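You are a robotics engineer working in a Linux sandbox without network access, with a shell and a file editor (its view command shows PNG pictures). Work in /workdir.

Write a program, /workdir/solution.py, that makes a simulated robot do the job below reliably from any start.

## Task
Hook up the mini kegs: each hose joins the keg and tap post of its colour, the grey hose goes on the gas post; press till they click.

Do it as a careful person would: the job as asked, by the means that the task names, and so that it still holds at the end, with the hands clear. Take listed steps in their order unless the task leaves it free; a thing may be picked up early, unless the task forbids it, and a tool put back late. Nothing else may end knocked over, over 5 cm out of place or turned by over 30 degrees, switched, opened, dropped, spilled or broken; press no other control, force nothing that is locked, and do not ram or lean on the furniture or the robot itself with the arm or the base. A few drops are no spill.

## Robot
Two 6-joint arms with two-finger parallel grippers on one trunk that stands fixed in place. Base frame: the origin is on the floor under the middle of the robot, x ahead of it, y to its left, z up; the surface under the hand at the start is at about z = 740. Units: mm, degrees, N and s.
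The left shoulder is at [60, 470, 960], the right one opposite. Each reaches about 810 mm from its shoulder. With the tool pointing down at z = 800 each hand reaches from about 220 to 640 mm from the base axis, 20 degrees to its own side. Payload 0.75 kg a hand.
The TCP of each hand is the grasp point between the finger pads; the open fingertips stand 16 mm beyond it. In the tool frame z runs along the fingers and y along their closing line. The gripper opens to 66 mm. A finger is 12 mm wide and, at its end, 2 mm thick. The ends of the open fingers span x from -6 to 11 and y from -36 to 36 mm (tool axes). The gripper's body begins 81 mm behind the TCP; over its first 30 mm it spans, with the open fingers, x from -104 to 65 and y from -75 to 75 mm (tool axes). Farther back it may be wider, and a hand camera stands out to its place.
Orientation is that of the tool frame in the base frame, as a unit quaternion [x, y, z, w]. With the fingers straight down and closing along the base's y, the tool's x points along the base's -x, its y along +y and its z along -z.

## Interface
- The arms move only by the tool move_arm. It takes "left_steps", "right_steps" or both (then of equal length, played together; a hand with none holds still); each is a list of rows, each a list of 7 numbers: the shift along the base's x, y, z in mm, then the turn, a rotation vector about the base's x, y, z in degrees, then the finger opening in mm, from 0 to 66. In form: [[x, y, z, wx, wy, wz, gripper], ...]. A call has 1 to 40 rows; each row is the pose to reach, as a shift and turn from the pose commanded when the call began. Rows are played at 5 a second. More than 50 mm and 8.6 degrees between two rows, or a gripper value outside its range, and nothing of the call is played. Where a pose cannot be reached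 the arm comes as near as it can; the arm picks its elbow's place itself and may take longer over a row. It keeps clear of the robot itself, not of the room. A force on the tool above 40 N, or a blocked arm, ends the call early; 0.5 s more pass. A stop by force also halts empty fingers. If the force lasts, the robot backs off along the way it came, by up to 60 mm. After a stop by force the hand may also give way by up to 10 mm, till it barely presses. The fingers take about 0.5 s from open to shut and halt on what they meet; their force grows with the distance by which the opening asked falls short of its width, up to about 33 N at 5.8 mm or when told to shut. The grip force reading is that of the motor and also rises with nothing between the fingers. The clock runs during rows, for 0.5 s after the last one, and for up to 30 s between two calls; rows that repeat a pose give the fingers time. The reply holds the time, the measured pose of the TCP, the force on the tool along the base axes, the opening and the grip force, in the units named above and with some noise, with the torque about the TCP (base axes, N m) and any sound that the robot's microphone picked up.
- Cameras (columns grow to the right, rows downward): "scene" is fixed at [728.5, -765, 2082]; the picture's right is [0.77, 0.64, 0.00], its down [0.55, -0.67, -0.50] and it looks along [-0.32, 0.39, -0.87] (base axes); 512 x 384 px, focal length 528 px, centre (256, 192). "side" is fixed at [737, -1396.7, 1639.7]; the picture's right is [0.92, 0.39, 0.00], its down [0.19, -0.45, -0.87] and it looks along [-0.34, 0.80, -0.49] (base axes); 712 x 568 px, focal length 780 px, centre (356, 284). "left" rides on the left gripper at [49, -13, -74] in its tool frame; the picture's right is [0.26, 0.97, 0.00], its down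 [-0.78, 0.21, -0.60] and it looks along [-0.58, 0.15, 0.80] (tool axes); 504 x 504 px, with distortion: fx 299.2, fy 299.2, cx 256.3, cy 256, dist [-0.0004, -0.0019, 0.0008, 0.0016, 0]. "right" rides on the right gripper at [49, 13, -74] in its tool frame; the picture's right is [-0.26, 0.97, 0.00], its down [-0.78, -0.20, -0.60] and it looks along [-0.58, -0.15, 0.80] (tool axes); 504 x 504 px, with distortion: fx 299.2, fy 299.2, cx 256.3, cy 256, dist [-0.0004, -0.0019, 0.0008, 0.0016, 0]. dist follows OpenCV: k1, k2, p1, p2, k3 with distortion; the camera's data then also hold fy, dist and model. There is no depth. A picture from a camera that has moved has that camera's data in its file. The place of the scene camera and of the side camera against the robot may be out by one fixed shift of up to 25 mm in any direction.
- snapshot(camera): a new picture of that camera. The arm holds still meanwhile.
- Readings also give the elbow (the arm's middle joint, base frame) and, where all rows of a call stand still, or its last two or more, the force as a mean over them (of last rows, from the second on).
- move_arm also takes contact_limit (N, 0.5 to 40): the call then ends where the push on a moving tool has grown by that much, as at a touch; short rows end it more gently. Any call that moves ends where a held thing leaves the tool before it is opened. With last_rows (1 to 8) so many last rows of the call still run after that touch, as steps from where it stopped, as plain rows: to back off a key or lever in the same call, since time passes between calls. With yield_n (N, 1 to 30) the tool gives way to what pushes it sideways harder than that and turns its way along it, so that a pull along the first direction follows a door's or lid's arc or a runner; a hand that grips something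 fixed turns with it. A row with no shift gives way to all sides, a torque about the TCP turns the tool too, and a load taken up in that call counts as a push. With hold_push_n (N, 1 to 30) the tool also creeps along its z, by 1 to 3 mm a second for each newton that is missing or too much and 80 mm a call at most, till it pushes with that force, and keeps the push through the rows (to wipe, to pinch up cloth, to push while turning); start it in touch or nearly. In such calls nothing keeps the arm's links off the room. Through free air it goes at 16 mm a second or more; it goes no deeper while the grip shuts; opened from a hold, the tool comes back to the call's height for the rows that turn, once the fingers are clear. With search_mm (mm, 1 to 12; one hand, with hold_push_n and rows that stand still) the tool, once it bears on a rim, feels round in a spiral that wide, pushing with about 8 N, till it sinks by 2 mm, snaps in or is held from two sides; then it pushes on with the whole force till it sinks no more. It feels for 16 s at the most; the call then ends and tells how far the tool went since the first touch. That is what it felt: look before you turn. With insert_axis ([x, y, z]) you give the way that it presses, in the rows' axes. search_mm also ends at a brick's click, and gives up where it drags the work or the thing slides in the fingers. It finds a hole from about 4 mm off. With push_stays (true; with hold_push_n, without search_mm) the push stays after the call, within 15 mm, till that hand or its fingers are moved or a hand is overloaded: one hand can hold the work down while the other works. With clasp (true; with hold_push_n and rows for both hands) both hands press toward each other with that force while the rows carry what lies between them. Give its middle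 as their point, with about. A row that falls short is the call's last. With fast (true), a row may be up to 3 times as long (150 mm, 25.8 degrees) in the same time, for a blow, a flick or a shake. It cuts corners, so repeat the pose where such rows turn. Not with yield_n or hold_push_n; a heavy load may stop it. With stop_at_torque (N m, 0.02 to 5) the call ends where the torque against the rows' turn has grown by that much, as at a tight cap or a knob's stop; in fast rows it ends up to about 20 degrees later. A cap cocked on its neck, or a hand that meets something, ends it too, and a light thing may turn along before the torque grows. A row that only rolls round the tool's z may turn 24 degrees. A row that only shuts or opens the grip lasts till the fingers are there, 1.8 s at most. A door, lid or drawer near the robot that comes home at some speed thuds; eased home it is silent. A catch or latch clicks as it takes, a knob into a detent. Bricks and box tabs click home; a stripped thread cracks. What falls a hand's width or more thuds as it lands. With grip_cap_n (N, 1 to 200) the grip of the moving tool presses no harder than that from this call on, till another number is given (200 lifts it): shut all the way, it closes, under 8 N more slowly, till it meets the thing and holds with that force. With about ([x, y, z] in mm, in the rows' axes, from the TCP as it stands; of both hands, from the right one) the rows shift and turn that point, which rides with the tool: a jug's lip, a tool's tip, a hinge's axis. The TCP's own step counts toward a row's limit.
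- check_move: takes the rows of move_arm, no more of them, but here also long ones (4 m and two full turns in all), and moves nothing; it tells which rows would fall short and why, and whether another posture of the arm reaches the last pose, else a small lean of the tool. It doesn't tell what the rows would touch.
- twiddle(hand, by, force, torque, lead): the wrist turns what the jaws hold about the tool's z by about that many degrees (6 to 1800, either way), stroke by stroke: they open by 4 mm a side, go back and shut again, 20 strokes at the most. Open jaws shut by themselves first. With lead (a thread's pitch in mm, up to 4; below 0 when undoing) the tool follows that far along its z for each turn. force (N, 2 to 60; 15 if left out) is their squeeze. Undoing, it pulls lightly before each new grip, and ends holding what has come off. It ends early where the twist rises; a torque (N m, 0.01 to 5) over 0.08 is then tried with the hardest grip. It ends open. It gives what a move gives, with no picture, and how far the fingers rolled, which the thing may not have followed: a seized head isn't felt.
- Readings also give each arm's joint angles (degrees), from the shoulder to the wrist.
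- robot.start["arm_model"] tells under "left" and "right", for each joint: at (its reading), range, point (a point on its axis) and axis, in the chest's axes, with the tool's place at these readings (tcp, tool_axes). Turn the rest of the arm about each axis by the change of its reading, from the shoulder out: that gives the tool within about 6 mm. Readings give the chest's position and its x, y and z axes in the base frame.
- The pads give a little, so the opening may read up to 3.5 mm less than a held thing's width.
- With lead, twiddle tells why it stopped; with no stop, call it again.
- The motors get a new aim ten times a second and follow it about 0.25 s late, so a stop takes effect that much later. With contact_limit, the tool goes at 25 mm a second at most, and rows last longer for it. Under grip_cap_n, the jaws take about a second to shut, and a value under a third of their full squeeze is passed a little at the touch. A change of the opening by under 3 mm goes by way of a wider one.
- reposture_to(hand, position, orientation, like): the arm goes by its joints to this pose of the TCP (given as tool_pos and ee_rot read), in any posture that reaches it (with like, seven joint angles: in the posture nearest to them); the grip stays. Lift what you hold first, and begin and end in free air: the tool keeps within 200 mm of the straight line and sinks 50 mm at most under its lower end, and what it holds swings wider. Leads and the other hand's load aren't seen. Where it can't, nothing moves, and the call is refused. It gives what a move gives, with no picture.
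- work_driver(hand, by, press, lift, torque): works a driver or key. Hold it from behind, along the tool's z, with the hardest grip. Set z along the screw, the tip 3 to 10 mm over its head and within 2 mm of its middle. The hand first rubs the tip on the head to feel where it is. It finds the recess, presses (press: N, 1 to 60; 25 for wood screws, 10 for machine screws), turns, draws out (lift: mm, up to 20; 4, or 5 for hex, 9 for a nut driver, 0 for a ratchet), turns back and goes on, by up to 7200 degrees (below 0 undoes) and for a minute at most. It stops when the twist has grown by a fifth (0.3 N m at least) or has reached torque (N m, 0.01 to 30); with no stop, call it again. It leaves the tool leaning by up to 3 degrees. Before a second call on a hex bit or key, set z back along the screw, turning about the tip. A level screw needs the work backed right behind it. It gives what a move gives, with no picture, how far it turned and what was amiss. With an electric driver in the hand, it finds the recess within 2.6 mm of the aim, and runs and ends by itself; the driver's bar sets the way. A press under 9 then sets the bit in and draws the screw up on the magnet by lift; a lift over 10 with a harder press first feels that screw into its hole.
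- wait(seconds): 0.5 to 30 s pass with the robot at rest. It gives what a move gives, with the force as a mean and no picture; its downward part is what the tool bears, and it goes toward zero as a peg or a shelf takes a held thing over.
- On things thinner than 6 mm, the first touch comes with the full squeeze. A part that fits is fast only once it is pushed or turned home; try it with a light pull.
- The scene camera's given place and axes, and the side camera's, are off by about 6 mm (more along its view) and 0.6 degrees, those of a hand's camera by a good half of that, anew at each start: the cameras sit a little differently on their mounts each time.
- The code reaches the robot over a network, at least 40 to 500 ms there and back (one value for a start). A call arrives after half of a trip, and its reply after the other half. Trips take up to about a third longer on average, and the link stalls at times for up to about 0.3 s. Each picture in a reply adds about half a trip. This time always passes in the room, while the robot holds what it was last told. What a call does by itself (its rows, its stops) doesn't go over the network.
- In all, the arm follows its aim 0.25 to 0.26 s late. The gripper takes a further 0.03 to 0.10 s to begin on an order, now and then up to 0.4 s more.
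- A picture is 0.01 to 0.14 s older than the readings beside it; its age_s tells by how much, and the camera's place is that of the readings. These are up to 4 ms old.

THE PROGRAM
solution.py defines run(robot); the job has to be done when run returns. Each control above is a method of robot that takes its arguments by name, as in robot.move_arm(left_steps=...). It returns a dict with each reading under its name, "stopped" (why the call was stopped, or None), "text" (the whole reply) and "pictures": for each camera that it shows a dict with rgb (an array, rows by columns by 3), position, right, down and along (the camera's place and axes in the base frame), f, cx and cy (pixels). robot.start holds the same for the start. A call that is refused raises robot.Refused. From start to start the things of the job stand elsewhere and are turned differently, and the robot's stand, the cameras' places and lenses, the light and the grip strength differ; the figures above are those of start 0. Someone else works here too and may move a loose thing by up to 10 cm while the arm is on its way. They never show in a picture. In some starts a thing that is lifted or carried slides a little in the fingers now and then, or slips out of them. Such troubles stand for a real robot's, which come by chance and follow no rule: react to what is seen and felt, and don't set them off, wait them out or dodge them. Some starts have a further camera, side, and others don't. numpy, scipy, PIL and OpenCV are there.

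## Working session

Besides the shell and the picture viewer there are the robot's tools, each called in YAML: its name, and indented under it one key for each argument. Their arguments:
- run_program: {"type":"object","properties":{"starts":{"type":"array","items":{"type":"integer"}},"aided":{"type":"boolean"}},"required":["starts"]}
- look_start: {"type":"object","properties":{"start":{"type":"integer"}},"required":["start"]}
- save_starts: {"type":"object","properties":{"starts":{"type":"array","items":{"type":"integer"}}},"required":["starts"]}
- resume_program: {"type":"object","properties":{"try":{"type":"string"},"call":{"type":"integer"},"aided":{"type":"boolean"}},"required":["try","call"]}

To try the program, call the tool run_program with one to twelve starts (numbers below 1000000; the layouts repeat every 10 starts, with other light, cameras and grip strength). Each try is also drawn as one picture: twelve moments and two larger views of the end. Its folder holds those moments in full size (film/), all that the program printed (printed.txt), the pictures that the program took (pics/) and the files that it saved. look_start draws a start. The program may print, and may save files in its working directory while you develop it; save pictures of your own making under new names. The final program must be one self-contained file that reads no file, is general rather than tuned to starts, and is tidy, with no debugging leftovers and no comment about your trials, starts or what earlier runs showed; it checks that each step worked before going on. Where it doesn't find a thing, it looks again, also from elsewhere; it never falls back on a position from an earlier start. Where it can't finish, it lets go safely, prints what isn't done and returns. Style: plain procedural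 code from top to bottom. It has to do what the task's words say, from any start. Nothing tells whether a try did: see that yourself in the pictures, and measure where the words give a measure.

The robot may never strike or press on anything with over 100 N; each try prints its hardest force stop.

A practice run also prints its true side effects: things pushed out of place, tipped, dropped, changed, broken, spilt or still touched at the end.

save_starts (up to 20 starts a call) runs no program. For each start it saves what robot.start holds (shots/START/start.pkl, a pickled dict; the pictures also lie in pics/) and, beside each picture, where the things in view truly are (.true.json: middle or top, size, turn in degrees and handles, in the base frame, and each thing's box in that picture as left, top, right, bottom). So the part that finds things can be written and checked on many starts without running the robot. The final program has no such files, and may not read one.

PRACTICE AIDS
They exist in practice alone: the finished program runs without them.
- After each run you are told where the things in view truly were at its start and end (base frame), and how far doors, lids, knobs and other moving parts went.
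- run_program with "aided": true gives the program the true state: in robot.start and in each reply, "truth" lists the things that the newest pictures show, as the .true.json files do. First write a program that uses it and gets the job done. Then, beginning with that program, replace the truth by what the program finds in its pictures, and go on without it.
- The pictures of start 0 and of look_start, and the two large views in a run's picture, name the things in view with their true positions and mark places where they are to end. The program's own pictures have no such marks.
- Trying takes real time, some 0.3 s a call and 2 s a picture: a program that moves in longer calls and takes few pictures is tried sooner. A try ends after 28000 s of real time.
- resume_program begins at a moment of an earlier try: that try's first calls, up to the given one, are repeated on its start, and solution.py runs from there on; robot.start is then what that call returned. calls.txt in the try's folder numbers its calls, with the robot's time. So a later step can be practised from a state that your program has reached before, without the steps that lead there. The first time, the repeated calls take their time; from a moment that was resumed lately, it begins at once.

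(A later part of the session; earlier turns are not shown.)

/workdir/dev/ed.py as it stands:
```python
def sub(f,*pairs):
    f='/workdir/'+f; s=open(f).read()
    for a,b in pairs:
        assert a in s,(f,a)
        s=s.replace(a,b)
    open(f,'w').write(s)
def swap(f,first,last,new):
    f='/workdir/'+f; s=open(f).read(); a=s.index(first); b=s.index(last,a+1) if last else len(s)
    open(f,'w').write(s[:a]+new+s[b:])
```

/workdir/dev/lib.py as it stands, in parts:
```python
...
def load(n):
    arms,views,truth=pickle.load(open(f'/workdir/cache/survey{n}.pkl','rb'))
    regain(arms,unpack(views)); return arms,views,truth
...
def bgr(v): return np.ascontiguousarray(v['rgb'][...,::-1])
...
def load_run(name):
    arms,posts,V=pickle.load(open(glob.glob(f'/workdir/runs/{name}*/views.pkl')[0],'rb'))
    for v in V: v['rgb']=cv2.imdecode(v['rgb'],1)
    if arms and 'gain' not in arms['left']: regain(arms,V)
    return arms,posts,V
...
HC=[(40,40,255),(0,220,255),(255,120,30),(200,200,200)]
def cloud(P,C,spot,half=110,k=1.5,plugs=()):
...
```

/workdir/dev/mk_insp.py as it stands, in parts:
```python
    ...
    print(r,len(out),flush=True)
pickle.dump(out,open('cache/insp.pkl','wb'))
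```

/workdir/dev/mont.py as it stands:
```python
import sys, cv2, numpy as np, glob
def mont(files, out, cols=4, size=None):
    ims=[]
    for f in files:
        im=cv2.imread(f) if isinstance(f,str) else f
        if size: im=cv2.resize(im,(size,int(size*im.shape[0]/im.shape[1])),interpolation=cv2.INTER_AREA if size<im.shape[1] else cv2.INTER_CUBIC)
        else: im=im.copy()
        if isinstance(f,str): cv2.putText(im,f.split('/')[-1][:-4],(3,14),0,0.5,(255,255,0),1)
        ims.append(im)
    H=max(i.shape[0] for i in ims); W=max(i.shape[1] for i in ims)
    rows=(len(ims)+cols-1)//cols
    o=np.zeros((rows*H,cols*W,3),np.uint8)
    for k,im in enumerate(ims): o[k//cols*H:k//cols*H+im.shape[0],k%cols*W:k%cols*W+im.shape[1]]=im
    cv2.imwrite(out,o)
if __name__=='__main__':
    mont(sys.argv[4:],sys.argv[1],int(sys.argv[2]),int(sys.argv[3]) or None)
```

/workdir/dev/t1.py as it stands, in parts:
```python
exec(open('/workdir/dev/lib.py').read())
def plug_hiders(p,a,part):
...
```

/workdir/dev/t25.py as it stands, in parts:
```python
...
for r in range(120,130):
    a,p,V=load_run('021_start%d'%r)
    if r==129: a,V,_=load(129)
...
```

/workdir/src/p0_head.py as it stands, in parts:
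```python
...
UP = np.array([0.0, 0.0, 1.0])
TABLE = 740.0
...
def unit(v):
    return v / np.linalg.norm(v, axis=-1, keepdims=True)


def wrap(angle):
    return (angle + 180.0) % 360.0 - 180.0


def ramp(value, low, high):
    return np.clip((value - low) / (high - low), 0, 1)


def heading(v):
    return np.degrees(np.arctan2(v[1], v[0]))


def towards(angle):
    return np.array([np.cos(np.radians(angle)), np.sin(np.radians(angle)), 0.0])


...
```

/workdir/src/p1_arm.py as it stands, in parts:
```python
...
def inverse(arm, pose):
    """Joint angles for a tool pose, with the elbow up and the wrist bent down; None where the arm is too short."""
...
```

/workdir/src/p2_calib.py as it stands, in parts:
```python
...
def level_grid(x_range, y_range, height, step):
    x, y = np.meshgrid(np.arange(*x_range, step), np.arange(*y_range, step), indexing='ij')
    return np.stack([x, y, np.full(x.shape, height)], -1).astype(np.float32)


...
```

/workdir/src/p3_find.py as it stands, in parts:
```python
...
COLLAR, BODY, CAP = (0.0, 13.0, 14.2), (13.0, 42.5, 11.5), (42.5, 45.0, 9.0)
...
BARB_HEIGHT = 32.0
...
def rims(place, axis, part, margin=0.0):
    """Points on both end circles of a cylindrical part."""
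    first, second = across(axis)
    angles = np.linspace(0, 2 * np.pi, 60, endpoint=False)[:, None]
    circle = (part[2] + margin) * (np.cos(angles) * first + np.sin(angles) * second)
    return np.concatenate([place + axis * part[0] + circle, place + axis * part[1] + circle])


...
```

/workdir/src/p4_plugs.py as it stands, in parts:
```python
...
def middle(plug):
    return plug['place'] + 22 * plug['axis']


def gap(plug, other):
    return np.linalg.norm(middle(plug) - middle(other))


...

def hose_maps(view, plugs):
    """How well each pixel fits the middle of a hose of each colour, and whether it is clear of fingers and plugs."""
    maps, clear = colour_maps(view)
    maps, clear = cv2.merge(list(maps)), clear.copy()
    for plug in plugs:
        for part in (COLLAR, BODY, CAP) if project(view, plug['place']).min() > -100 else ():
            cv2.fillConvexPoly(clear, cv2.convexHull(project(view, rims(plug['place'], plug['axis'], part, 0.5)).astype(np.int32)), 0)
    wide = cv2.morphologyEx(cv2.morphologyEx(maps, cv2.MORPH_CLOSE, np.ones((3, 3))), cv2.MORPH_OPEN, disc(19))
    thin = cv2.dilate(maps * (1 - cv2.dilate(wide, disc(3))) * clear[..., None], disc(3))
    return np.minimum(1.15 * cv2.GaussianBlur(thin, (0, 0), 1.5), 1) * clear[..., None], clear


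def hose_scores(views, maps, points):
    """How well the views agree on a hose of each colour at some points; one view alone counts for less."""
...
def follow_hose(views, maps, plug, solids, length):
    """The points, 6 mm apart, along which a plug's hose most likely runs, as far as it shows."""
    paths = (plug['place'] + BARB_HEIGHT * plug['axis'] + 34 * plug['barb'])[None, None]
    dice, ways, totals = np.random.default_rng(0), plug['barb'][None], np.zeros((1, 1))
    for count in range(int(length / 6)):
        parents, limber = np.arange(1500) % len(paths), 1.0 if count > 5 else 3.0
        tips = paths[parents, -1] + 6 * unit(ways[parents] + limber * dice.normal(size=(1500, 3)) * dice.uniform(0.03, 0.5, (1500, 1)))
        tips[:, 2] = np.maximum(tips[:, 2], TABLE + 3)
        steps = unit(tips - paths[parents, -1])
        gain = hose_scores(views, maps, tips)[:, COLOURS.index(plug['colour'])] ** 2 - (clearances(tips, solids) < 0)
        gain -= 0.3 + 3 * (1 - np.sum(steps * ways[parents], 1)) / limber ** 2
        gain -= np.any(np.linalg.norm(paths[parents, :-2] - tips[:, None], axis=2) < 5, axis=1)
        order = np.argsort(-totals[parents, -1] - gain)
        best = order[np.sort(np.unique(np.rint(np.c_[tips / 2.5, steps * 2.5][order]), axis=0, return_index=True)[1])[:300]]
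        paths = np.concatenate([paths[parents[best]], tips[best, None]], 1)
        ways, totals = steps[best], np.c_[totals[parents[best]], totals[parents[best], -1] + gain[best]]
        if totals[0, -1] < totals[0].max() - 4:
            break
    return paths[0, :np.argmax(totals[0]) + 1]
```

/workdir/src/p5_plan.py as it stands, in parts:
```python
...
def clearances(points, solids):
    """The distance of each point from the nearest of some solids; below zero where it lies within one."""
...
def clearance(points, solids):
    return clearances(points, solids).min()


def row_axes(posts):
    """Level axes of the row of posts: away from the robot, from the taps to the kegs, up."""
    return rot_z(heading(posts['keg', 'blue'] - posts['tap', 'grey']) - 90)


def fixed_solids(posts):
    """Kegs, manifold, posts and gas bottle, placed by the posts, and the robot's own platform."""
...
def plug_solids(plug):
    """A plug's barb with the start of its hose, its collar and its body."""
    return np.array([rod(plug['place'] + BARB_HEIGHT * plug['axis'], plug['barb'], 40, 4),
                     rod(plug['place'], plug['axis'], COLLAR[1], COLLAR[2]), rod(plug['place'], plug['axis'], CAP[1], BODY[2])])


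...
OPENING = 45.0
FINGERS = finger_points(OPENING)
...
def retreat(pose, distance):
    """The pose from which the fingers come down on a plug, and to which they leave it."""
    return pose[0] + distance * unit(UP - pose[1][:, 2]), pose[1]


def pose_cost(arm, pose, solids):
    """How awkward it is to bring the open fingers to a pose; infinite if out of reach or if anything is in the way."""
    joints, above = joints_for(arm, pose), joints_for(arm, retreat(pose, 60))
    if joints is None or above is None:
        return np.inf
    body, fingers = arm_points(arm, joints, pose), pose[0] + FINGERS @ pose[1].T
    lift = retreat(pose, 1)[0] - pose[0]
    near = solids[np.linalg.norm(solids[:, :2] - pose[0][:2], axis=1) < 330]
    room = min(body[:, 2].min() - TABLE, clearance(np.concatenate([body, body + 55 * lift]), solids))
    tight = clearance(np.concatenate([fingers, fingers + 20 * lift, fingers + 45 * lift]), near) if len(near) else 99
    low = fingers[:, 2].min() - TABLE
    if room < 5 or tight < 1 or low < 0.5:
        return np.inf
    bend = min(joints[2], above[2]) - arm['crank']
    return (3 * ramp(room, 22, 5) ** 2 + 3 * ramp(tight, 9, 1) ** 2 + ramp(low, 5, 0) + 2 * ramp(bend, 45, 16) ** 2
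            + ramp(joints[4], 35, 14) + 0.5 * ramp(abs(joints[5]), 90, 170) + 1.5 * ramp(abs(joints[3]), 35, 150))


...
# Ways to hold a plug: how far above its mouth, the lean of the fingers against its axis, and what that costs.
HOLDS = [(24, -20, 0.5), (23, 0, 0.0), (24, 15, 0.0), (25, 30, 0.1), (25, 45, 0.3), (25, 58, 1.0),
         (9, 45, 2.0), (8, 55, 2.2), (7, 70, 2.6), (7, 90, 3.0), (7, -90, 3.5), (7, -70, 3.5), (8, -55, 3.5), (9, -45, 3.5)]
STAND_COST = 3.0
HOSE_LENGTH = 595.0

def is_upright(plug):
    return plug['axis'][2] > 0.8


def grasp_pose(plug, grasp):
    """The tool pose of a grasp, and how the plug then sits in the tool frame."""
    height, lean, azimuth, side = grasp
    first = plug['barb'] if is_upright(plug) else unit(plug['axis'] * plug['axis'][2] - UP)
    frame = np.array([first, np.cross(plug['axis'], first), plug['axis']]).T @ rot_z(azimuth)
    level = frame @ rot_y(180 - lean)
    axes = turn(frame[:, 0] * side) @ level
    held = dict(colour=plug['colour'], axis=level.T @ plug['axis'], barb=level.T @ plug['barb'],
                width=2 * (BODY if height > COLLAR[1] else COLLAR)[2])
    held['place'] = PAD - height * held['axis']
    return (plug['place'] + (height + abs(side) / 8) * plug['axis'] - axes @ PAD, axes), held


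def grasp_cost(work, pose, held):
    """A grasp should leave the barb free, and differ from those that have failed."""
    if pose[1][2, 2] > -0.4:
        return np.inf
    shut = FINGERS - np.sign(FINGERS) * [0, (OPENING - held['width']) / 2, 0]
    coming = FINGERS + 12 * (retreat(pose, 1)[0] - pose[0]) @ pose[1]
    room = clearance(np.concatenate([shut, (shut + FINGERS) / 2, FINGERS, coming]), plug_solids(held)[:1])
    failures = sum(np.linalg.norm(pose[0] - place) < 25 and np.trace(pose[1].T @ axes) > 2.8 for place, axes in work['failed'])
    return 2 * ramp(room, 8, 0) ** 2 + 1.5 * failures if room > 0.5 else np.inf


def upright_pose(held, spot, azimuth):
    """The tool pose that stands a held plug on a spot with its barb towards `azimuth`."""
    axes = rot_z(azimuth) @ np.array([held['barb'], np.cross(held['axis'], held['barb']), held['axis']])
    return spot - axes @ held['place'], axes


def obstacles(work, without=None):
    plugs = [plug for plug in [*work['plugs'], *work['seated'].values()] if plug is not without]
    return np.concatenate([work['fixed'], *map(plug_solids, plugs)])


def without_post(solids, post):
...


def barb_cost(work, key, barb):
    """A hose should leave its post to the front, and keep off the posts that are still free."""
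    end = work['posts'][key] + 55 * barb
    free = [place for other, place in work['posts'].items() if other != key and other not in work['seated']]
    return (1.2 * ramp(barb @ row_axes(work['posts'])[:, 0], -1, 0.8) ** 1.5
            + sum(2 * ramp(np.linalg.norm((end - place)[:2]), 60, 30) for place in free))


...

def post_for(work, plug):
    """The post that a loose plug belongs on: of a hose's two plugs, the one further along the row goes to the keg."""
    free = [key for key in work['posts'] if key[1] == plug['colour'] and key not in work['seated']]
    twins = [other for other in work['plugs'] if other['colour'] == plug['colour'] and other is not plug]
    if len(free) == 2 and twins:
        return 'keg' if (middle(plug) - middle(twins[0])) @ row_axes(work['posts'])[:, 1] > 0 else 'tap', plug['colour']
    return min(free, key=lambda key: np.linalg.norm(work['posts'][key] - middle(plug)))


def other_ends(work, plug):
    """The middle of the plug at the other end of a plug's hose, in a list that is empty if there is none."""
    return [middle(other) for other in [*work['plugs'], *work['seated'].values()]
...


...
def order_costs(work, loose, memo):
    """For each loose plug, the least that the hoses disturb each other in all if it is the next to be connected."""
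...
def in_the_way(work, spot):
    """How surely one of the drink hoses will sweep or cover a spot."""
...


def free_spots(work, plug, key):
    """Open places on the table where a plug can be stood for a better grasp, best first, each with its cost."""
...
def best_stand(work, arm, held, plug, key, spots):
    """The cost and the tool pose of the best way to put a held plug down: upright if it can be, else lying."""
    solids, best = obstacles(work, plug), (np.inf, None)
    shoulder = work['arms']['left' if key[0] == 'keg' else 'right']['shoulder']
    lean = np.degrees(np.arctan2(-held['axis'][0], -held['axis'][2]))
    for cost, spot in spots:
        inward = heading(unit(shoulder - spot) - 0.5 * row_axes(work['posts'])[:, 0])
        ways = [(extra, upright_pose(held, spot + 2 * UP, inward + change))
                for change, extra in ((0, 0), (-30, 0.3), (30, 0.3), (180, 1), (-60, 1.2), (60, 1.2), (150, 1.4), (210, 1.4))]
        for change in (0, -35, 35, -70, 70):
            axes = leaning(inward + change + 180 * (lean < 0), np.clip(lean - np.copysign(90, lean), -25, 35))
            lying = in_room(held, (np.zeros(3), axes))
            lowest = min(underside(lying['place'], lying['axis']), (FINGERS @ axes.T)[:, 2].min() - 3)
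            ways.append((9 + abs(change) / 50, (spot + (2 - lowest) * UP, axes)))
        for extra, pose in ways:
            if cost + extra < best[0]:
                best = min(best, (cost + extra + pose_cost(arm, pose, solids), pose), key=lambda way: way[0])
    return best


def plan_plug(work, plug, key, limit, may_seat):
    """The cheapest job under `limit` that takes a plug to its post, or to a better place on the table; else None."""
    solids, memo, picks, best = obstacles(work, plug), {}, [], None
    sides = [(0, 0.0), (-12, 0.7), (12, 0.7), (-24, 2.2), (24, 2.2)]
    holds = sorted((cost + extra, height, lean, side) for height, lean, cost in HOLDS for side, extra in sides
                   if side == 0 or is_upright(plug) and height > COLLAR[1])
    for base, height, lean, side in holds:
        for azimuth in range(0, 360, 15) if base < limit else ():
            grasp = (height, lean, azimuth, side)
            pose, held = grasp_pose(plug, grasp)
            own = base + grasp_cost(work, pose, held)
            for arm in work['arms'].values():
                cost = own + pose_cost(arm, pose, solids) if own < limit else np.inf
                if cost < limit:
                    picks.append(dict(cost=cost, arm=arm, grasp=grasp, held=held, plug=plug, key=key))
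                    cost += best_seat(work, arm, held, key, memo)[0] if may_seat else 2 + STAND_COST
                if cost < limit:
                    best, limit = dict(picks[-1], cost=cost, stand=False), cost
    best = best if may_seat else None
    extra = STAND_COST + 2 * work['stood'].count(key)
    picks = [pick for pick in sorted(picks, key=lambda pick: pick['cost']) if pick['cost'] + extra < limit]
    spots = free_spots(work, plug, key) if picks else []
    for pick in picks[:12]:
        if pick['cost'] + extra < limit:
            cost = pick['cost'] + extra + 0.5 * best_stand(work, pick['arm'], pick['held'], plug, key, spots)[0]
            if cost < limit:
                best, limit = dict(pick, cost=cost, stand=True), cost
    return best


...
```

```bash
cd /workdir; cat > /tmp/e.py <<'EOF'
exec(open('/workdir/dev/ed.py').read())
sub('src/p4_plugs.py',("def hose_maps(","\n# ---------------------------------------------------------------- finding hoses\n\ndef hose_maps("),
 ("        gain -= np.any(np.linalg.norm(paths[parents, :-2] - tips[:, None], axis=2) < 5, axis=1)\n","        gain -= np.any(np.linalg.norm(paths[parents, :-4] - tips[:, None], axis=2) < 8, axis=1)\n"),
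 ("\n\n\n\n# ----","\n\n\n# ----"))
open('/workdir/src/p4_plugs.py','a').write('''

def hose_cloud(views, maps, spot):
    """Points on all hoses around a spot."""
    grid = np.array([level_grid((spot[0] - 66, spot[0] + 66), (spot[1] - 66, spot[1] + 66), height, 3.0)
                     for height in np.arange(max(spot[2] - 30, TABLE + 3), spot[2] + 60, 3.0)]).reshape(-1, 3)
    return grid[hose_scores(views, maps, grid).max(1) > 0.75]


def bearings(plug, points):
    """How far a line of points has gone round a plug from its barb, counted on through whole turns."""
    offsets = points - plug['place']
    return np.degrees(np.unwrap(np.arctan2(offsets @ np.cross(plug['axis'], plug['barb']), offsets @ plug['barb'])))
''')
EOF
python /tmp/e.py; cat > dev/t35.py <<'EOF'
exec(open('/workdir/dev/lib.py').read())
D=pickle.load(open('cache/insp.pkl','rb')); ims=[]; last=None
for i in eval(sys.argv[1]):
    r,ns,pl=D[i]
    if r!=last: arms,posts,V=load_run('021_start%d'%r); last=r
    W=[V[n] for n in ns]; S=fixed_solids(posts); t=time.time()
    M=[hose_maps(v,pl) for v in W]; H=[follow_hose(W,M,p,S,240) for p in pl]; C=np.concatenate([hose_cloud(W,M,middle(p)) for p in pl])
    print(i,r,ns,'%.1fs'%(time.time()-t),[(p['colour'],len(h)*6,int(bearings(p,h)[:11][-1]),int(bearings(p,h)[-1])) for p,h in zip(pl,H)],len(C))
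    c=np.mean([middle(p) for p in pl],0); k=1.3
    im=cloud(C,hose_scores(W,M,C).argmax(1),c,140,k,pl); n=im.shape[1]
    for h in H:
        cv2.polylines(im,[(n/2-(h-c)[:,1::-1]*k).astype(np.int32)],False,(255,0,255),1)
        cv2.polylines(im,[np.stack([n/2-(h-c)[:,1]*k,im.shape[0]-3-(h[:,2]-TABLE)*k],1).astype(np.int32)],False,(255,0,255),1)
    cv2.putText(im,f'{i} {r}',(5,25),0,.7,(255,255,0),2); ims.append(np.delete(im,np.s_[n:n+70],0))
cv2.imwrite('v/a.png',np.vstack([np.hstack(ims[i:i+4]) for i in range(0,len(ims),4)]))
EOF
python - <<'EOF'
import pickle
D=pickle.load(open('/workdir/cache/insp.pkl','rb'))
print([(i,d[0],len(d[2])) for i,d in enumerate(D) if i==0 or D[i-1][0]!=d[0] or D[i-2][0]!=d[0] or D[i-3][0]!=d[0]])
EOF
```

```text
[(0, 120, 4), (1, 120, 2), (2, 120, 1), (9, 121, 3), (10, 121, 2), (11, 121, 2), (17, 122, 3), (18, 122, 2), (19, 122, 3), (25, 123, 4), (26, 123, 3), (27, 123, 2), (36, 124, 4), (37, 124, 4), (38, 124, 2), (47, 125, 3), (48, 125, 3), (49, 125, 2), (56, 126, 3), (57, 126, 3), (58, 126, 2), (67, 127, 3), (68, 127, 1), (69, 127, 1), (78, 128, 2), (79, 128, 3), (80, 128, 1)]
```

```bash
cd /workdir; python dev/t35.py "[0,9,17,25,26,36,37,47,56,57,67,78]"
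```

```text
0 120 [20, 21, 22] 2.1s [('grey', 240, -25, -18), ('blue', 246, 4, 11), ('yellow', 246, 66, 144), ('red', 198, 10, 20)] 2083Traceback (most recent call last):
  File "/workdir/dev/t35.py", line 10, in <module>
    im=cloud(C,hose_scores(W,M,C).argmax(1),c,140,k,pl); n=im.shape[1]
  File "<string>", line 46, in cloud
cv2.error: OpenCV(4.12.0) :-1: error: (-5:Bad argument) in function 'circle'
> Overload resolution failed:
>  - Scalar value for argument 'color' is not numeric
>  - Scalar value for argument 'color' is not numeric
```

View /workdir/v/a.png

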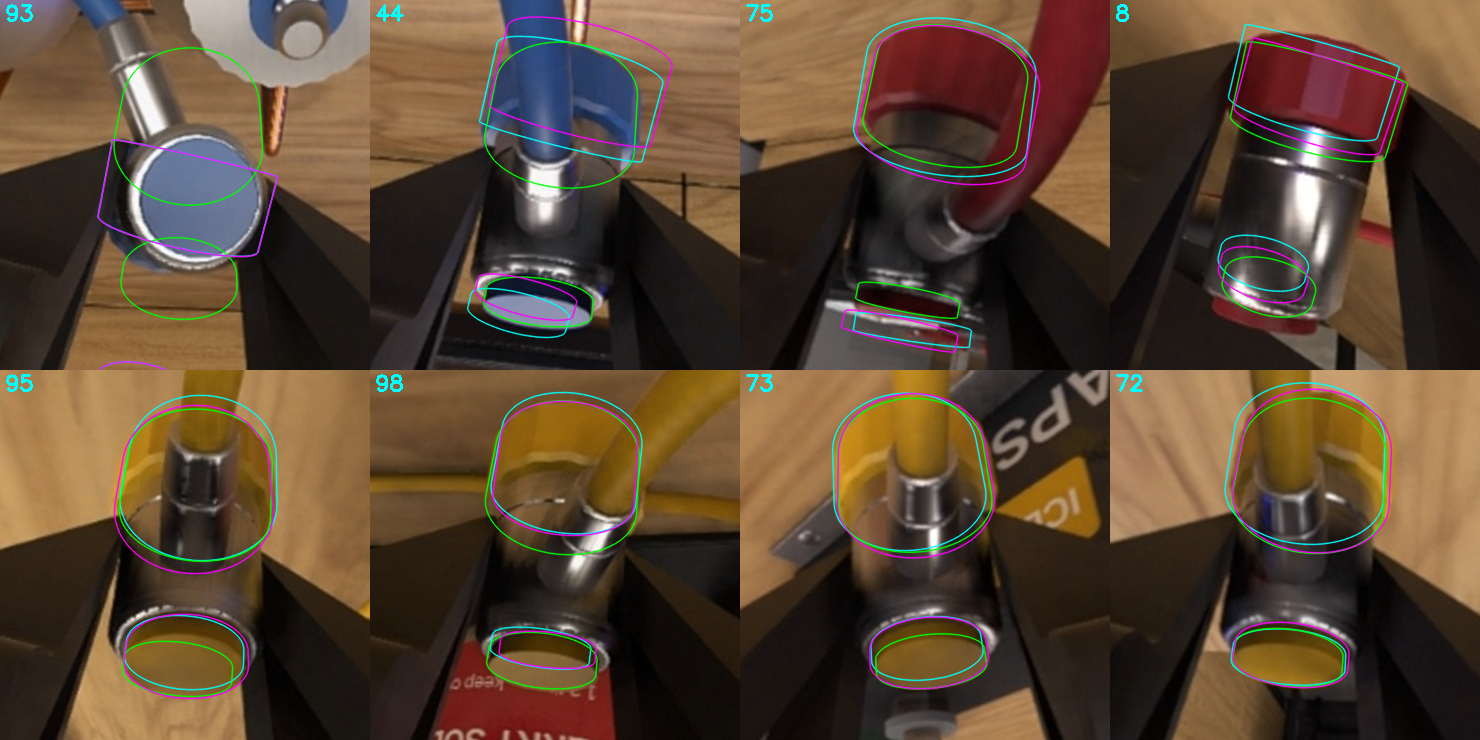

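```bash
cd /workdir; sed -i 's/im=cloud(C,/im=cloud(C.astype(float),/' dev/t35.py; rm v/a.png; python dev/t35.py "[0,9,17,25,26,36,37,47,56,57,67,78]"
```

```text
0 120 [20, 21, 22] 1.7s [('grey', 240, -25, -18), ('blue', 246, 4, 11), ('yellow', 246, 66, 144), ('red', 198, 10, 20)] 2083
9 121 [20, 21, 22] 1.2s [('blue', 246, -92, -141), ('red', 246, 24, 179), ('yellow', 6, 0, 0)] 1985
17 122 [20, 21, 22] 1.3s [('grey', 246, -20, -36), ('blue', 156, -9, -34), ('yellow', 108, 58, 71)] 3067
25 123 [20, 21, 22] 1.4s [('grey', 246, 40, 136), ('blue', 6, 0, 0), ('red', 48, 19, 19), ('yellow', 246, 98, 138)] 1886
26 123 [26, 27, 28] 1.7s [('blue', 216, -38, -58), ('red', 246, 50, 102), ('yellow', 192, 19, 26)] 1499
36 124 [20, 21, 22] 1.9s [('grey', 246, 47, 165), ('blue', 246, 0, -17), ('red', 246, -11, -51), ('yellow', 234, 31, 74)] 4807
37 124 [26, 27, 28] 2.0s [('yellow', 246, 33, 78), ('red', 246, -14, -65), ('blue', 246, 0, -11), ('grey', 246, 5, 167)] 2428
47 125 [20, 21, 22] 1.7s [('grey', 228, -21, -51), ('red', 246, -17, -15), ('yellow', 120, -10, -28)] 114
56 126 [20, 21, 22] 1.5s [('blue', 156, 13, 14), ('yellow', 240, -40, -64), ('grey', 246, 76, 147)] 1696
57 126 [26, 27, 28] 1.6s [('blue', 246, 99, 137), ('red', 246, -91, -115), ('yellow', 198, 65, 124)] 2108
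67 127 [20, 21, 22] 1.3s [('grey', 246, 50, 168), ('red', 216, -51, -108), ('yellow', 246, 2, 0)] 1387
78 128 [20, 21, 22] 1.6s [('blue', 246, -38, -160), ('red', 246, -108, -164)] 2196
```

View /workdir/v/a.png

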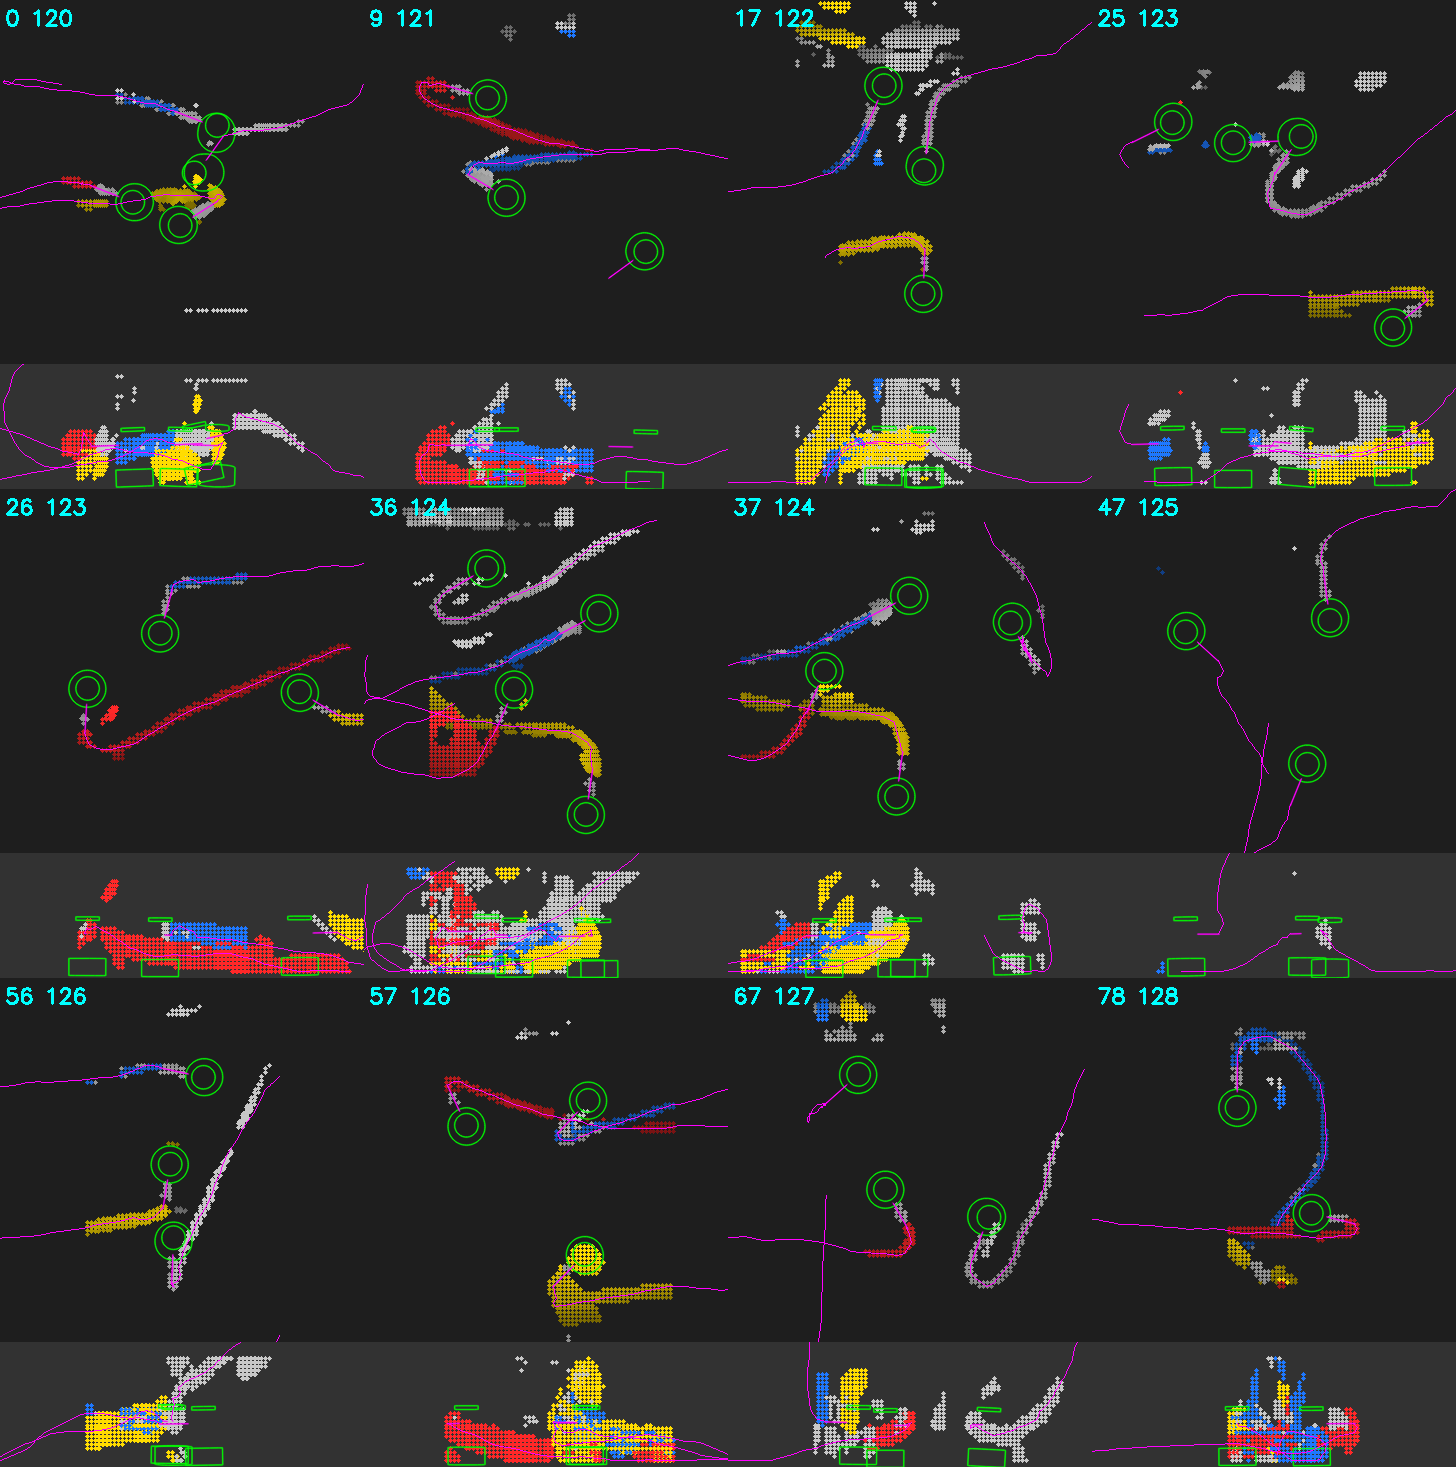

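```bash
cd /workdir; cat > dev/t36.py <<'EOF'
exec(open('/workdir/dev/lib.py').read())
D=pickle.load(open('cache/insp.pkl','rb')); ims=[]
for i in eval(sys.argv[1]):
    r,ns,pl=D[i]; arms,posts,V=load_run('021_start%d'%r)
    W=[V[n] for n in ns]; M=[hose_maps(v,pl) for v in W]
    for v,(m,c) in zip(W,M):
        im=(bgr(v)*(.25+.35*c[...,None])); 
        for k in range(4): im=im*(1-m[...,k:k+1])+m[...,k:k+1]*np.array(HC[k])
        ims.append(im.astype(np.uint8))
mont(ims,'v/a.png',3,450)
EOF
python dev/t36.py "[47,25,67]"
```

```text
(no output)
```

View /workdir/v/a.png

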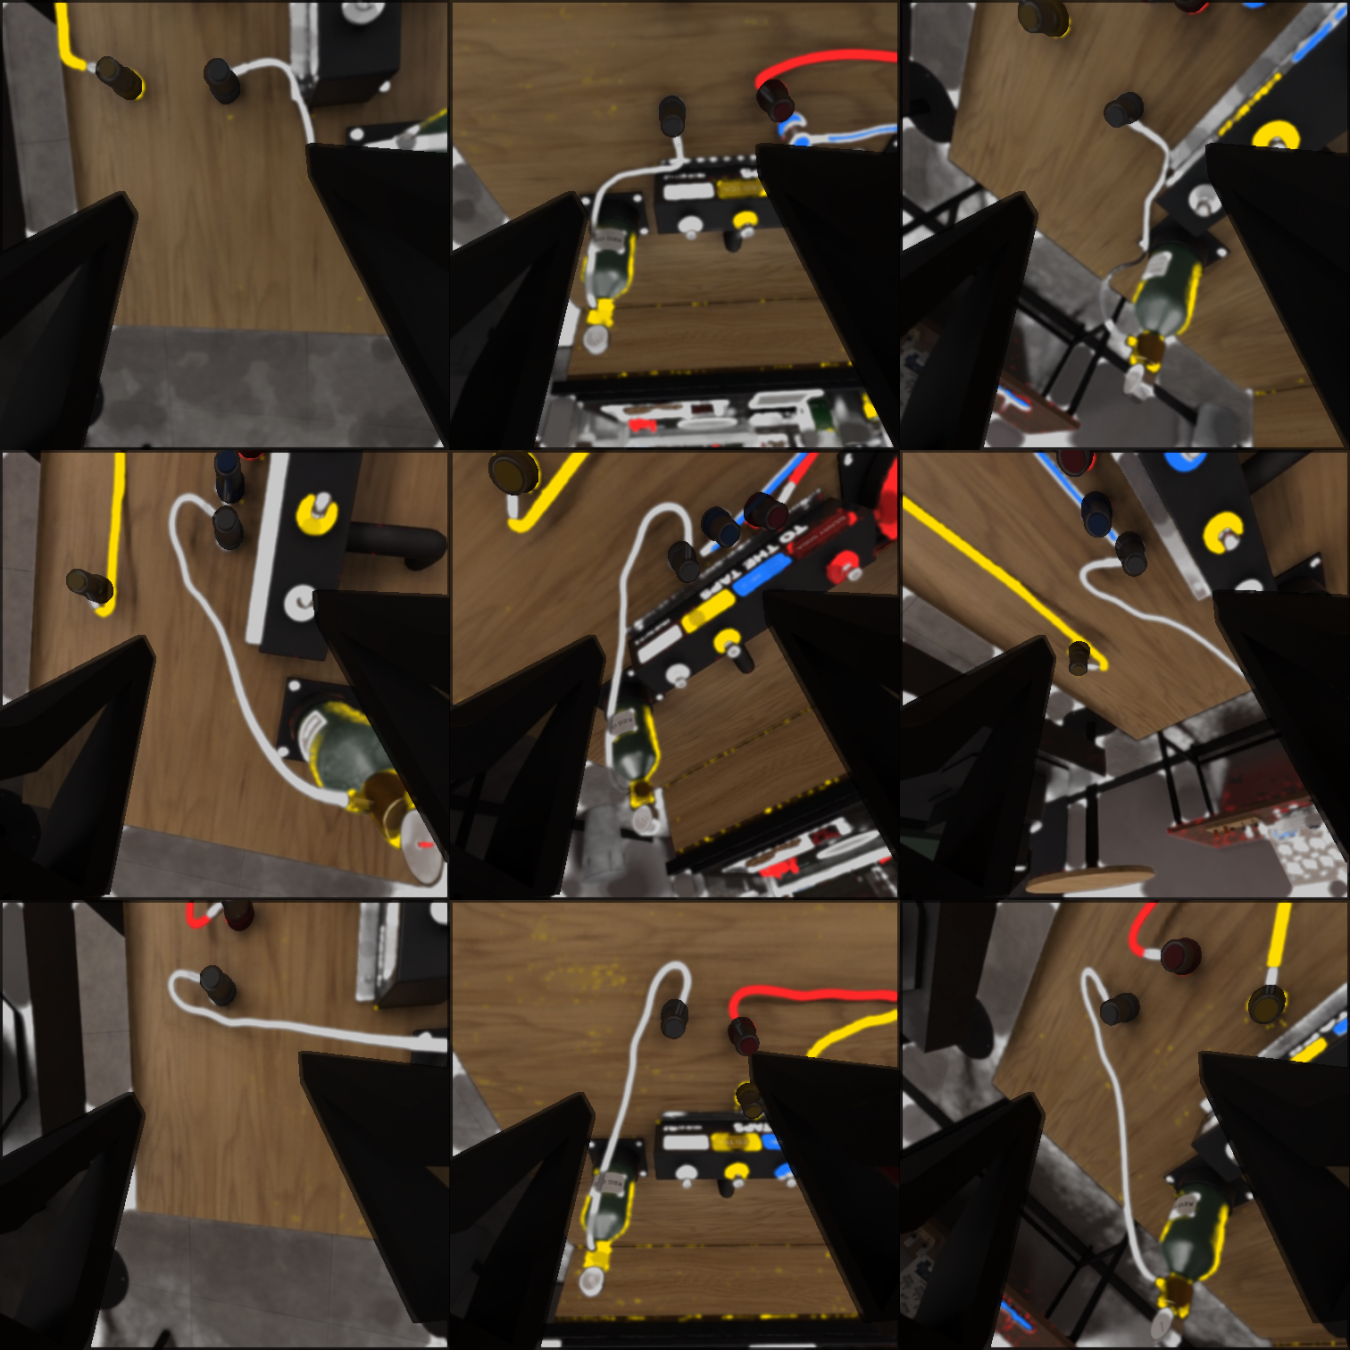

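```bash
cd /workdir; cat > /tmp/e.py <<'EOF'
exec(open('/workdir/dev/ed.py').read())
swap('src/p4_plugs.py',"def hose_cloud","def bearings",'''def hose_cloud(views, maps, spot, solids):
    """Points on all hoses around a spot."""
    grid = np.array([level_grid((spot[0] - 60, spot[0] + 60), (spot[1] - 60, spot[1] + 60), height, 3.0)
                     for height in np.arange(max(spot[2] - 36, TABLE - 3), spot[2] + 50, 3.0)])
    scores = hose_scores(views, maps, grid)
    points = grid[2:-2][np.minimum(scores[:-4], scores[4:]).max(-1) > 0.72]
    return points[clearances(points, solids) > 4]


''')
sub('src/p5_plan.py',
("    room = min(body[:, 2].min() - TABLE, clearance(np.concatenate([body, body + 55 * lift]), solids))\n",
 "    room = min(body[:, 2].min() - TABLE, clearance(np.concatenate([body, body + 55 * lift + draw_back(pose)]), solids))\n"),
("def pose_cost(",'''def draw_back(pose):
    """The shift that gets flat fingers out from under a hose before they rise."""
    return -90 * ramp(pose[1][2, 2], -0.55, -0.35) * pose[1][:, 2]


def pose_cost('''),
("""HOLDS = [(24, -20, 0.5), (23, 0, 0.0), (24, 15, 0.0), (25, 30, 0.1), (25, 45, 0.3), (25, 58, 1.0),""",
 """HOLDS = [(27, -20, 0.5), (26, 0, 0.0), (27, 15, 0.0), (27, 30, 0.2), (26, 45, 0.5), (25, 58, 1.2),"""),
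("""    held = dict(colour=plug['colour'], axis=level.T @ plug['axis'], barb=level.T @ plug['barb'],
                width=2 * (BODY if height > COLLAR[1] else COLLAR)[2])
""","""    held = dict(colour=plug['colour'], axis=level.T @ plug['axis'], barb=level.T @ plug['barb'], lead=plug['lead'],
                width=2 * (BODY if height > COLLAR[1] else COLLAR)[2])
"""))
swap('src/p5_plan.py',"def grasp_cost","def upright_pose",'''def grasp_cost(work, plug, pose, held):
    """A grasp should leave the barb free, catch no hose, and differ from those that have failed."""
    if pose[1][2, 2] > -0.4:
        return np.inf
    shut = FINGERS - np.sign(FINGERS) * [0, (OPENING - held['width']) / 2, 0]
    coming = FINGERS + 12 * (retreat(pose, 1)[0] - pose[0]) @ pose[1]
    room = clearance(np.concatenate([shut, (shut + FINGERS) / 2, FINGERS, coming]), plug_solids(held)[:1])
    x, y, back = np.abs((plug['cloud'] - pose[0]) @ pose[1] - [3, 0, 19]).T
    level = ((plug['cloud'] - pose[0]) @ pose[1][:, 2] < 19) & (x < 7 + 0.27 * back) & (y > held['width'] / 2 - 2)
    pinched, pushed = np.sum(level & (y < OPENING / 2 + 1)), np.sum(level & (y < OPENING / 2 + 3 + 0.44 * back))
    failures = sum(np.linalg.norm(pose[0] - place) < 25 and np.trace(pose[1].T @ axes) > 2.8 for place, axes in work['failed'])
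    cost = 2 * ramp(room, 8, 0) ** 2 + 2 * ramp(pinched, 1, 20) + 0.7 * ramp(pushed, 1, 30) + 1.5 * failures
    return cost if room > 0.5 else np.inf


def spin(arm, pose):
    """The heading of the fingers' closing line, counted on through whole turns of the wrist."""
    q = inverse(arm, pose)
    rough = 90 + arm['sign'] * (q[0] - q[5])
    return rough + wrap(heading(pose[1][:, 1]) - rough)


def hose_winding(work, plug, arm, pose):
    """How an upright plug's hose is wound round it, for a hand that takes it at a pose."""
    anchor = np.mean([plug['hose'][-1], *other_ends(work, plug)], axis=0)
    wound = bearings(plug, np.vstack([plug['hose'], anchor]))[-1]
    return (anchor, heading(anchor - plug['place']), wound + spin(arm, pose)) if is_upright(plug) else None


def winding_cost(held, spot, spun):
    """A hose that gets wound round its plug comes under the mouth."""
    if held['winding'] is None:
        return 0.0
    anchor, bearing, wound = held['winding']
    wound += wrap(heading(anchor - spot) - bearing) - spun
    return 4 * ramp(abs(wound - 0.6 * held['lead']), 80, 200) + 3 * ramp(abs(wound), 150, 220)


''')
swap('src/p5_plan.py',"def barb_cost","def post_for",'''def barb_cost(work, key, azimuth, lead):
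    """A hose should leave its post to the front, and keep off the posts that are still free."""
    ends = work['posts'][key] + np.array([50 * towards(azimuth), 55 * towards(azimuth + lead)])
    free = [place for other, place in work['posts'].items() if other != key and other not in work['seated']]
    return (1.2 * ramp(towards(azimuth + 0.6 * lead) @ row_axes(work['posts'])[:, 0], -1, 0.8) ** 1.5
            + sum(2 * ramp(np.linalg.norm((ends - place)[:, :2], axis=1).min(), 55, 25) for place in free))


def best_seat(work, arm, held, key, memo):
    """The cost of the best way to put a held plug on a post, and the barb's azimuth for it."""
    post, axes = work['posts'][key], upright_pose(held, UP, 0)[1]
    offset, hold = heading(axes[:, 1]), (arm['hand'], *np.round([*held['place'], *held['axis']], 2))
    if hold not in memo:
        solids = without_post(obstacles(work), post)
        poses = {way: upright_pose(held, post, way - offset) for way in range(0, 360, 15)}
        memo[hold] = [(way, cost + 5 * ramp(axes[2, 2], -0.55, 0), spin(arm, pose))
                      for way, pose in poses.items() if (cost := pose_cost(arm, pose, solids)) < np.inf]
    return min([(cost + barb_cost(work, key, way - offset, held['lead']) + winding_cost(held, post, spun), way - offset)
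                for way, cost, spun in memo[hold]], default=(np.inf, 0))


''')
sub('src/p5_plan.py',
("""        inward = heading(unit(shoulder - spot) - 0.5 * row_axes(work['posts'])[:, 0])
        ways = [(extra, upright_pose(held, spot + 2 * UP, inward + change))
""","""        inward = heading(unit(shoulder - spot) - 0.5 * row_axes(work['posts'])[:, 0])
        ways = [(extra, upright_pose(held, spot + 2 * UP, inward + change))
"""),
("""            if cost + extra < best[0]:
                best = min(best, (cost + extra + pose_cost(arm, pose, solids), pose), key=lambda way: way[0])
""","""            if cost + extra < best[0] and (total := cost + extra + pose_cost(arm, pose, solids)) < best[0]:
                best = min(best, (total + winding_cost(held, spot, spin(arm, pose)), pose), key=lambda way: way[0])
"""))
swap('src/p5_plan.py',"def plan_plug",None,'''def ways_to_take(work, plug, limit):
    """All grasps of a plug that cost less than `limit`, the cheapest first."""
    solids, picks = obstacles(work, plug), []
    for height, lean, base in HOLDS:
        for side, extra in SIDE_TILTS if is_upright(plug) and height > COLLAR[1] else SIDE_TILTS[:1]:
            for azimuth in range(0, 360, 15) if base + extra < limit else ():
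                grasp = (height, lean, azimuth, side)
                pose, held = grasp_pose(plug, grasp)
                own = base + extra + grasp_cost(work, plug, pose, held)
                for arm in work['arms'].values():
                    if own < limit and (cost := own + pose_cost(arm, pose, solids)) < limit:
                        picks.append(dict(cost=cost, arm=arm, grasp=grasp, pose=pose, plug=plug,
                                          held=dict(held, winding=hose_winding(work, plug, arm, pose))))
    return sorted(picks, key=lambda pick: pick['cost'])


def plan_plug(work, plug, limit, may_seat):
    """The cheapest job under `limit` that takes a plug to its post, or to a better place on the table; else None."""
    key, picks, memo, best = post_for(work, plug), ways_to_take(work, plug, limit), {}, None
    for pick in picks if may_seat else ():
        if pick['cost'] < limit and (cost := pick['cost'] + best_seat(work, pick['arm'], pick['held'], key, memo)[0]) < limit:
            best, limit = dict(pick, kind='seat', key=key, cost=cost), cost
    extra = STAND_COST + 2 * work['stood'].count(key)
    picks = [pick for pick in picks if pick['cost'] + extra < limit]
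    spots = free_spots(work, plug, key) if picks else []
    for pick in picks[:6] + picks[6:60:4]:
        if pick['cost'] + extra < limit:
            cost = pick['cost'] + extra + 0.5 * best_stand(work, pick['arm'], pick['held'], plug, key, spots)[0]
            if cost < limit:
                best, limit = dict(pick, kind='stand', key=key, cost=cost), cost
    return best


def untangling_slides(work):
    """Slides over the table that would free a hose which is wedged in another plug: the plug, its shift and a cost."""
    for plug in work['plugs']:
        for other in work['plugs']:
            hose, offsets = plug['hose'], plug['hose'] - other['place']
            gaps = np.linalg.norm(offsets[:, :2], axis=1) + 99 * (offsets[:, 2] > CAP[1] + 6)
            k = np.argmin(gaps)
            if other['colour'] != plug['colour'] and is_upright(other) and gaps[k] < 11 and k < len(hose) - 4:
                along = heading(hose[k + 4] - hose[max(k - 4, 0)])
                for angle in (-120, -90, -60, 60, 90, 120):
                    way, aslant = towards(along + angle), abs(np.sin(np.radians(angle)))
                    cost = 3 * (1 - aslant) - 0.1 * offsets[k] @ way
                    yield plug, way * (55 + 0.9 * k) / aslant, cost
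                    if offsets[k, 2] < BARB_HEIGHT - 8:
                        yield other, -way * 50 / aslant, cost


def plan_slide(work):
    """The cheapest job that frees a wedged hose; None if there is none, or no way to do it."""
    best, limit, picks = None, 14.0, {}
    for plug, change, cost in untangling_slides(work):
        key, solids = post_for(work, plug), obstacles(work, plug)
        shape = np.vstack([rims(plug['place'], plug['axis'], COLLAR)[::5], rims(plug['place'], plug['axis'], BODY)[::5], plug['hose'][:1]])
        cost += sum(2 * ramp(clearance(shape + share * change, solids), 10, -8) for share in (0.35, 0.7, 1.0))
        cost += 6 * ramp(plug['place'][0] + change[0], 300, 250) + 5 * work['slid'].count(key)
        if cost < limit and id(plug) not in picks:
            picks[id(plug)] = [pick for pick in ways_to_take(work, plug, 8) if pick['grasp'][0] > COLLAR[1]][:60]
        for pick in picks.get(id(plug), ()):
            goal = (pick['pose'][0] + change + 3 * UP, pick['pose'][1])
            if cost + pick['cost'] < limit and (total := cost + pick['cost'] + pose_cost(pick['arm'], goal, solids)) < limit:
                best, limit = dict(pick, kind='slide', key=key, cost=total, change=change), total
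    return best


def choose_job(work):
    """What to do next: the plug whose hose disturbs the others least. The gas comes last, but may be set aside early."""
    drinks = [plug for plug in work['plugs'] if plug['colour'] != 'grey']
    costs = order_costs(work, drinks, {})
    queue = [(2 * (cost - min(costs)) + 3 * work['refused'].count(post_for(work, plug)), plug, True) for cost, plug in zip(costs, drinks)]
    for plug in work['plugs']:
        if plug['colour'] == 'grey':
            queue.append((30.0, plug, True))
            if drinks and (in_the_way(work, middle(plug)) > 0.6 or min(gap(plug, other) for other in drinks) < 60):
                queue.append((-7.0, plug, False))
    best, limit = None, 70.0
    for rank, plug, may_seat in sorted(queue, key=lambda entry: entry[0]):
        job = plan_plug(work, plug, limit - rank, may_seat) if rank < limit else None
        if job:
            best, limit = job, rank + job['cost']
    return best
''')
sub('src/p5_plan.py',("STAND_COST = 3.0\n","SIDE_TILTS = [(0, 0.0), (-12, 0.7), (12, 0.7), (-24, 2.2), (24, 2.2)]\nSTAND_COST = 3.0\n"))
EOF
python /tmp/e.py; cat dev/t15.py
```

```text
exec(open('/workdir/dev/lib.py').read())
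import os
for n in map(int,sys.argv[1:]):
    arms,views,truth=load(n); f=f'cache/plugs{n}.pkl'
    if not os.path.exists(f):
        posts=find_posts(views); pl=find_plugs(views,dict(red=2,yellow=2,blue=2,grey=1),fixed_solids(posts))
        pickle.dump((posts,[dict(p,views=[k for k,v in enumerate(views) if any(v is w for w in p['views'])]) for p in pl]),open(f,'wb'))
    posts,pl=pickle.load(open(f,'rb'))
    work=dict(arms=arms,posts=posts,fixed=fixed_solids(posts),seated={},failed=[],stood=[],plugs=[dict(p,views=[views[k] for k in p['views']]) for p in pl])
    out=[]; t=time.time()
    for step in range(12):
        if not work['plugs']: break
        job=choose_job(work)
        if job is None: out.append('STUCK'); break
        p=job['plug']; pose,held=grasp_pose(p,job['grasp']); key=job['key']
        s='%s%s/%s%.1f'%(key[1][0],key[0][0].upper(),job['arm']['hand'][0],job['cost'])
        if job['stand']:
            c,pose=best_stand(work,job['arm'],held,p,key,free_spots(work,p,key)); q=in_room(held,pose)
            out.append(s+' STAND(%d,%d)->(%d,%d)'%(*p['place'][:2],*q['place'][:2])); p.update(place=q['place'],axis=q['axis'],barb=q['barb']); work['stood'].append(key)
        else:
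            c,az=best_seat(work,job['arm'],held,key,{})
            cov=sum(3*covering(work,p,work['plugs'],middle(o)) for o in work['plugs'] if o['colour']!=p['colour']); d=drag_cost(other_ends(work,p),posts[key])
            out.append(s+' b%.0f'%wrap(az)+(' COV%.1f'%cov)*int(cov>.3)+(' DRAG%.1f'%d)*int(d>.5))
            work['plugs']=[q for q in work['plugs'] if q is not p]; work['seated'][key]=dict(p,place=posts[key],axis=UP,barb=towards(az))
    print(n,'%.0fs'%(time.time()-t),' | '.join(out))
```

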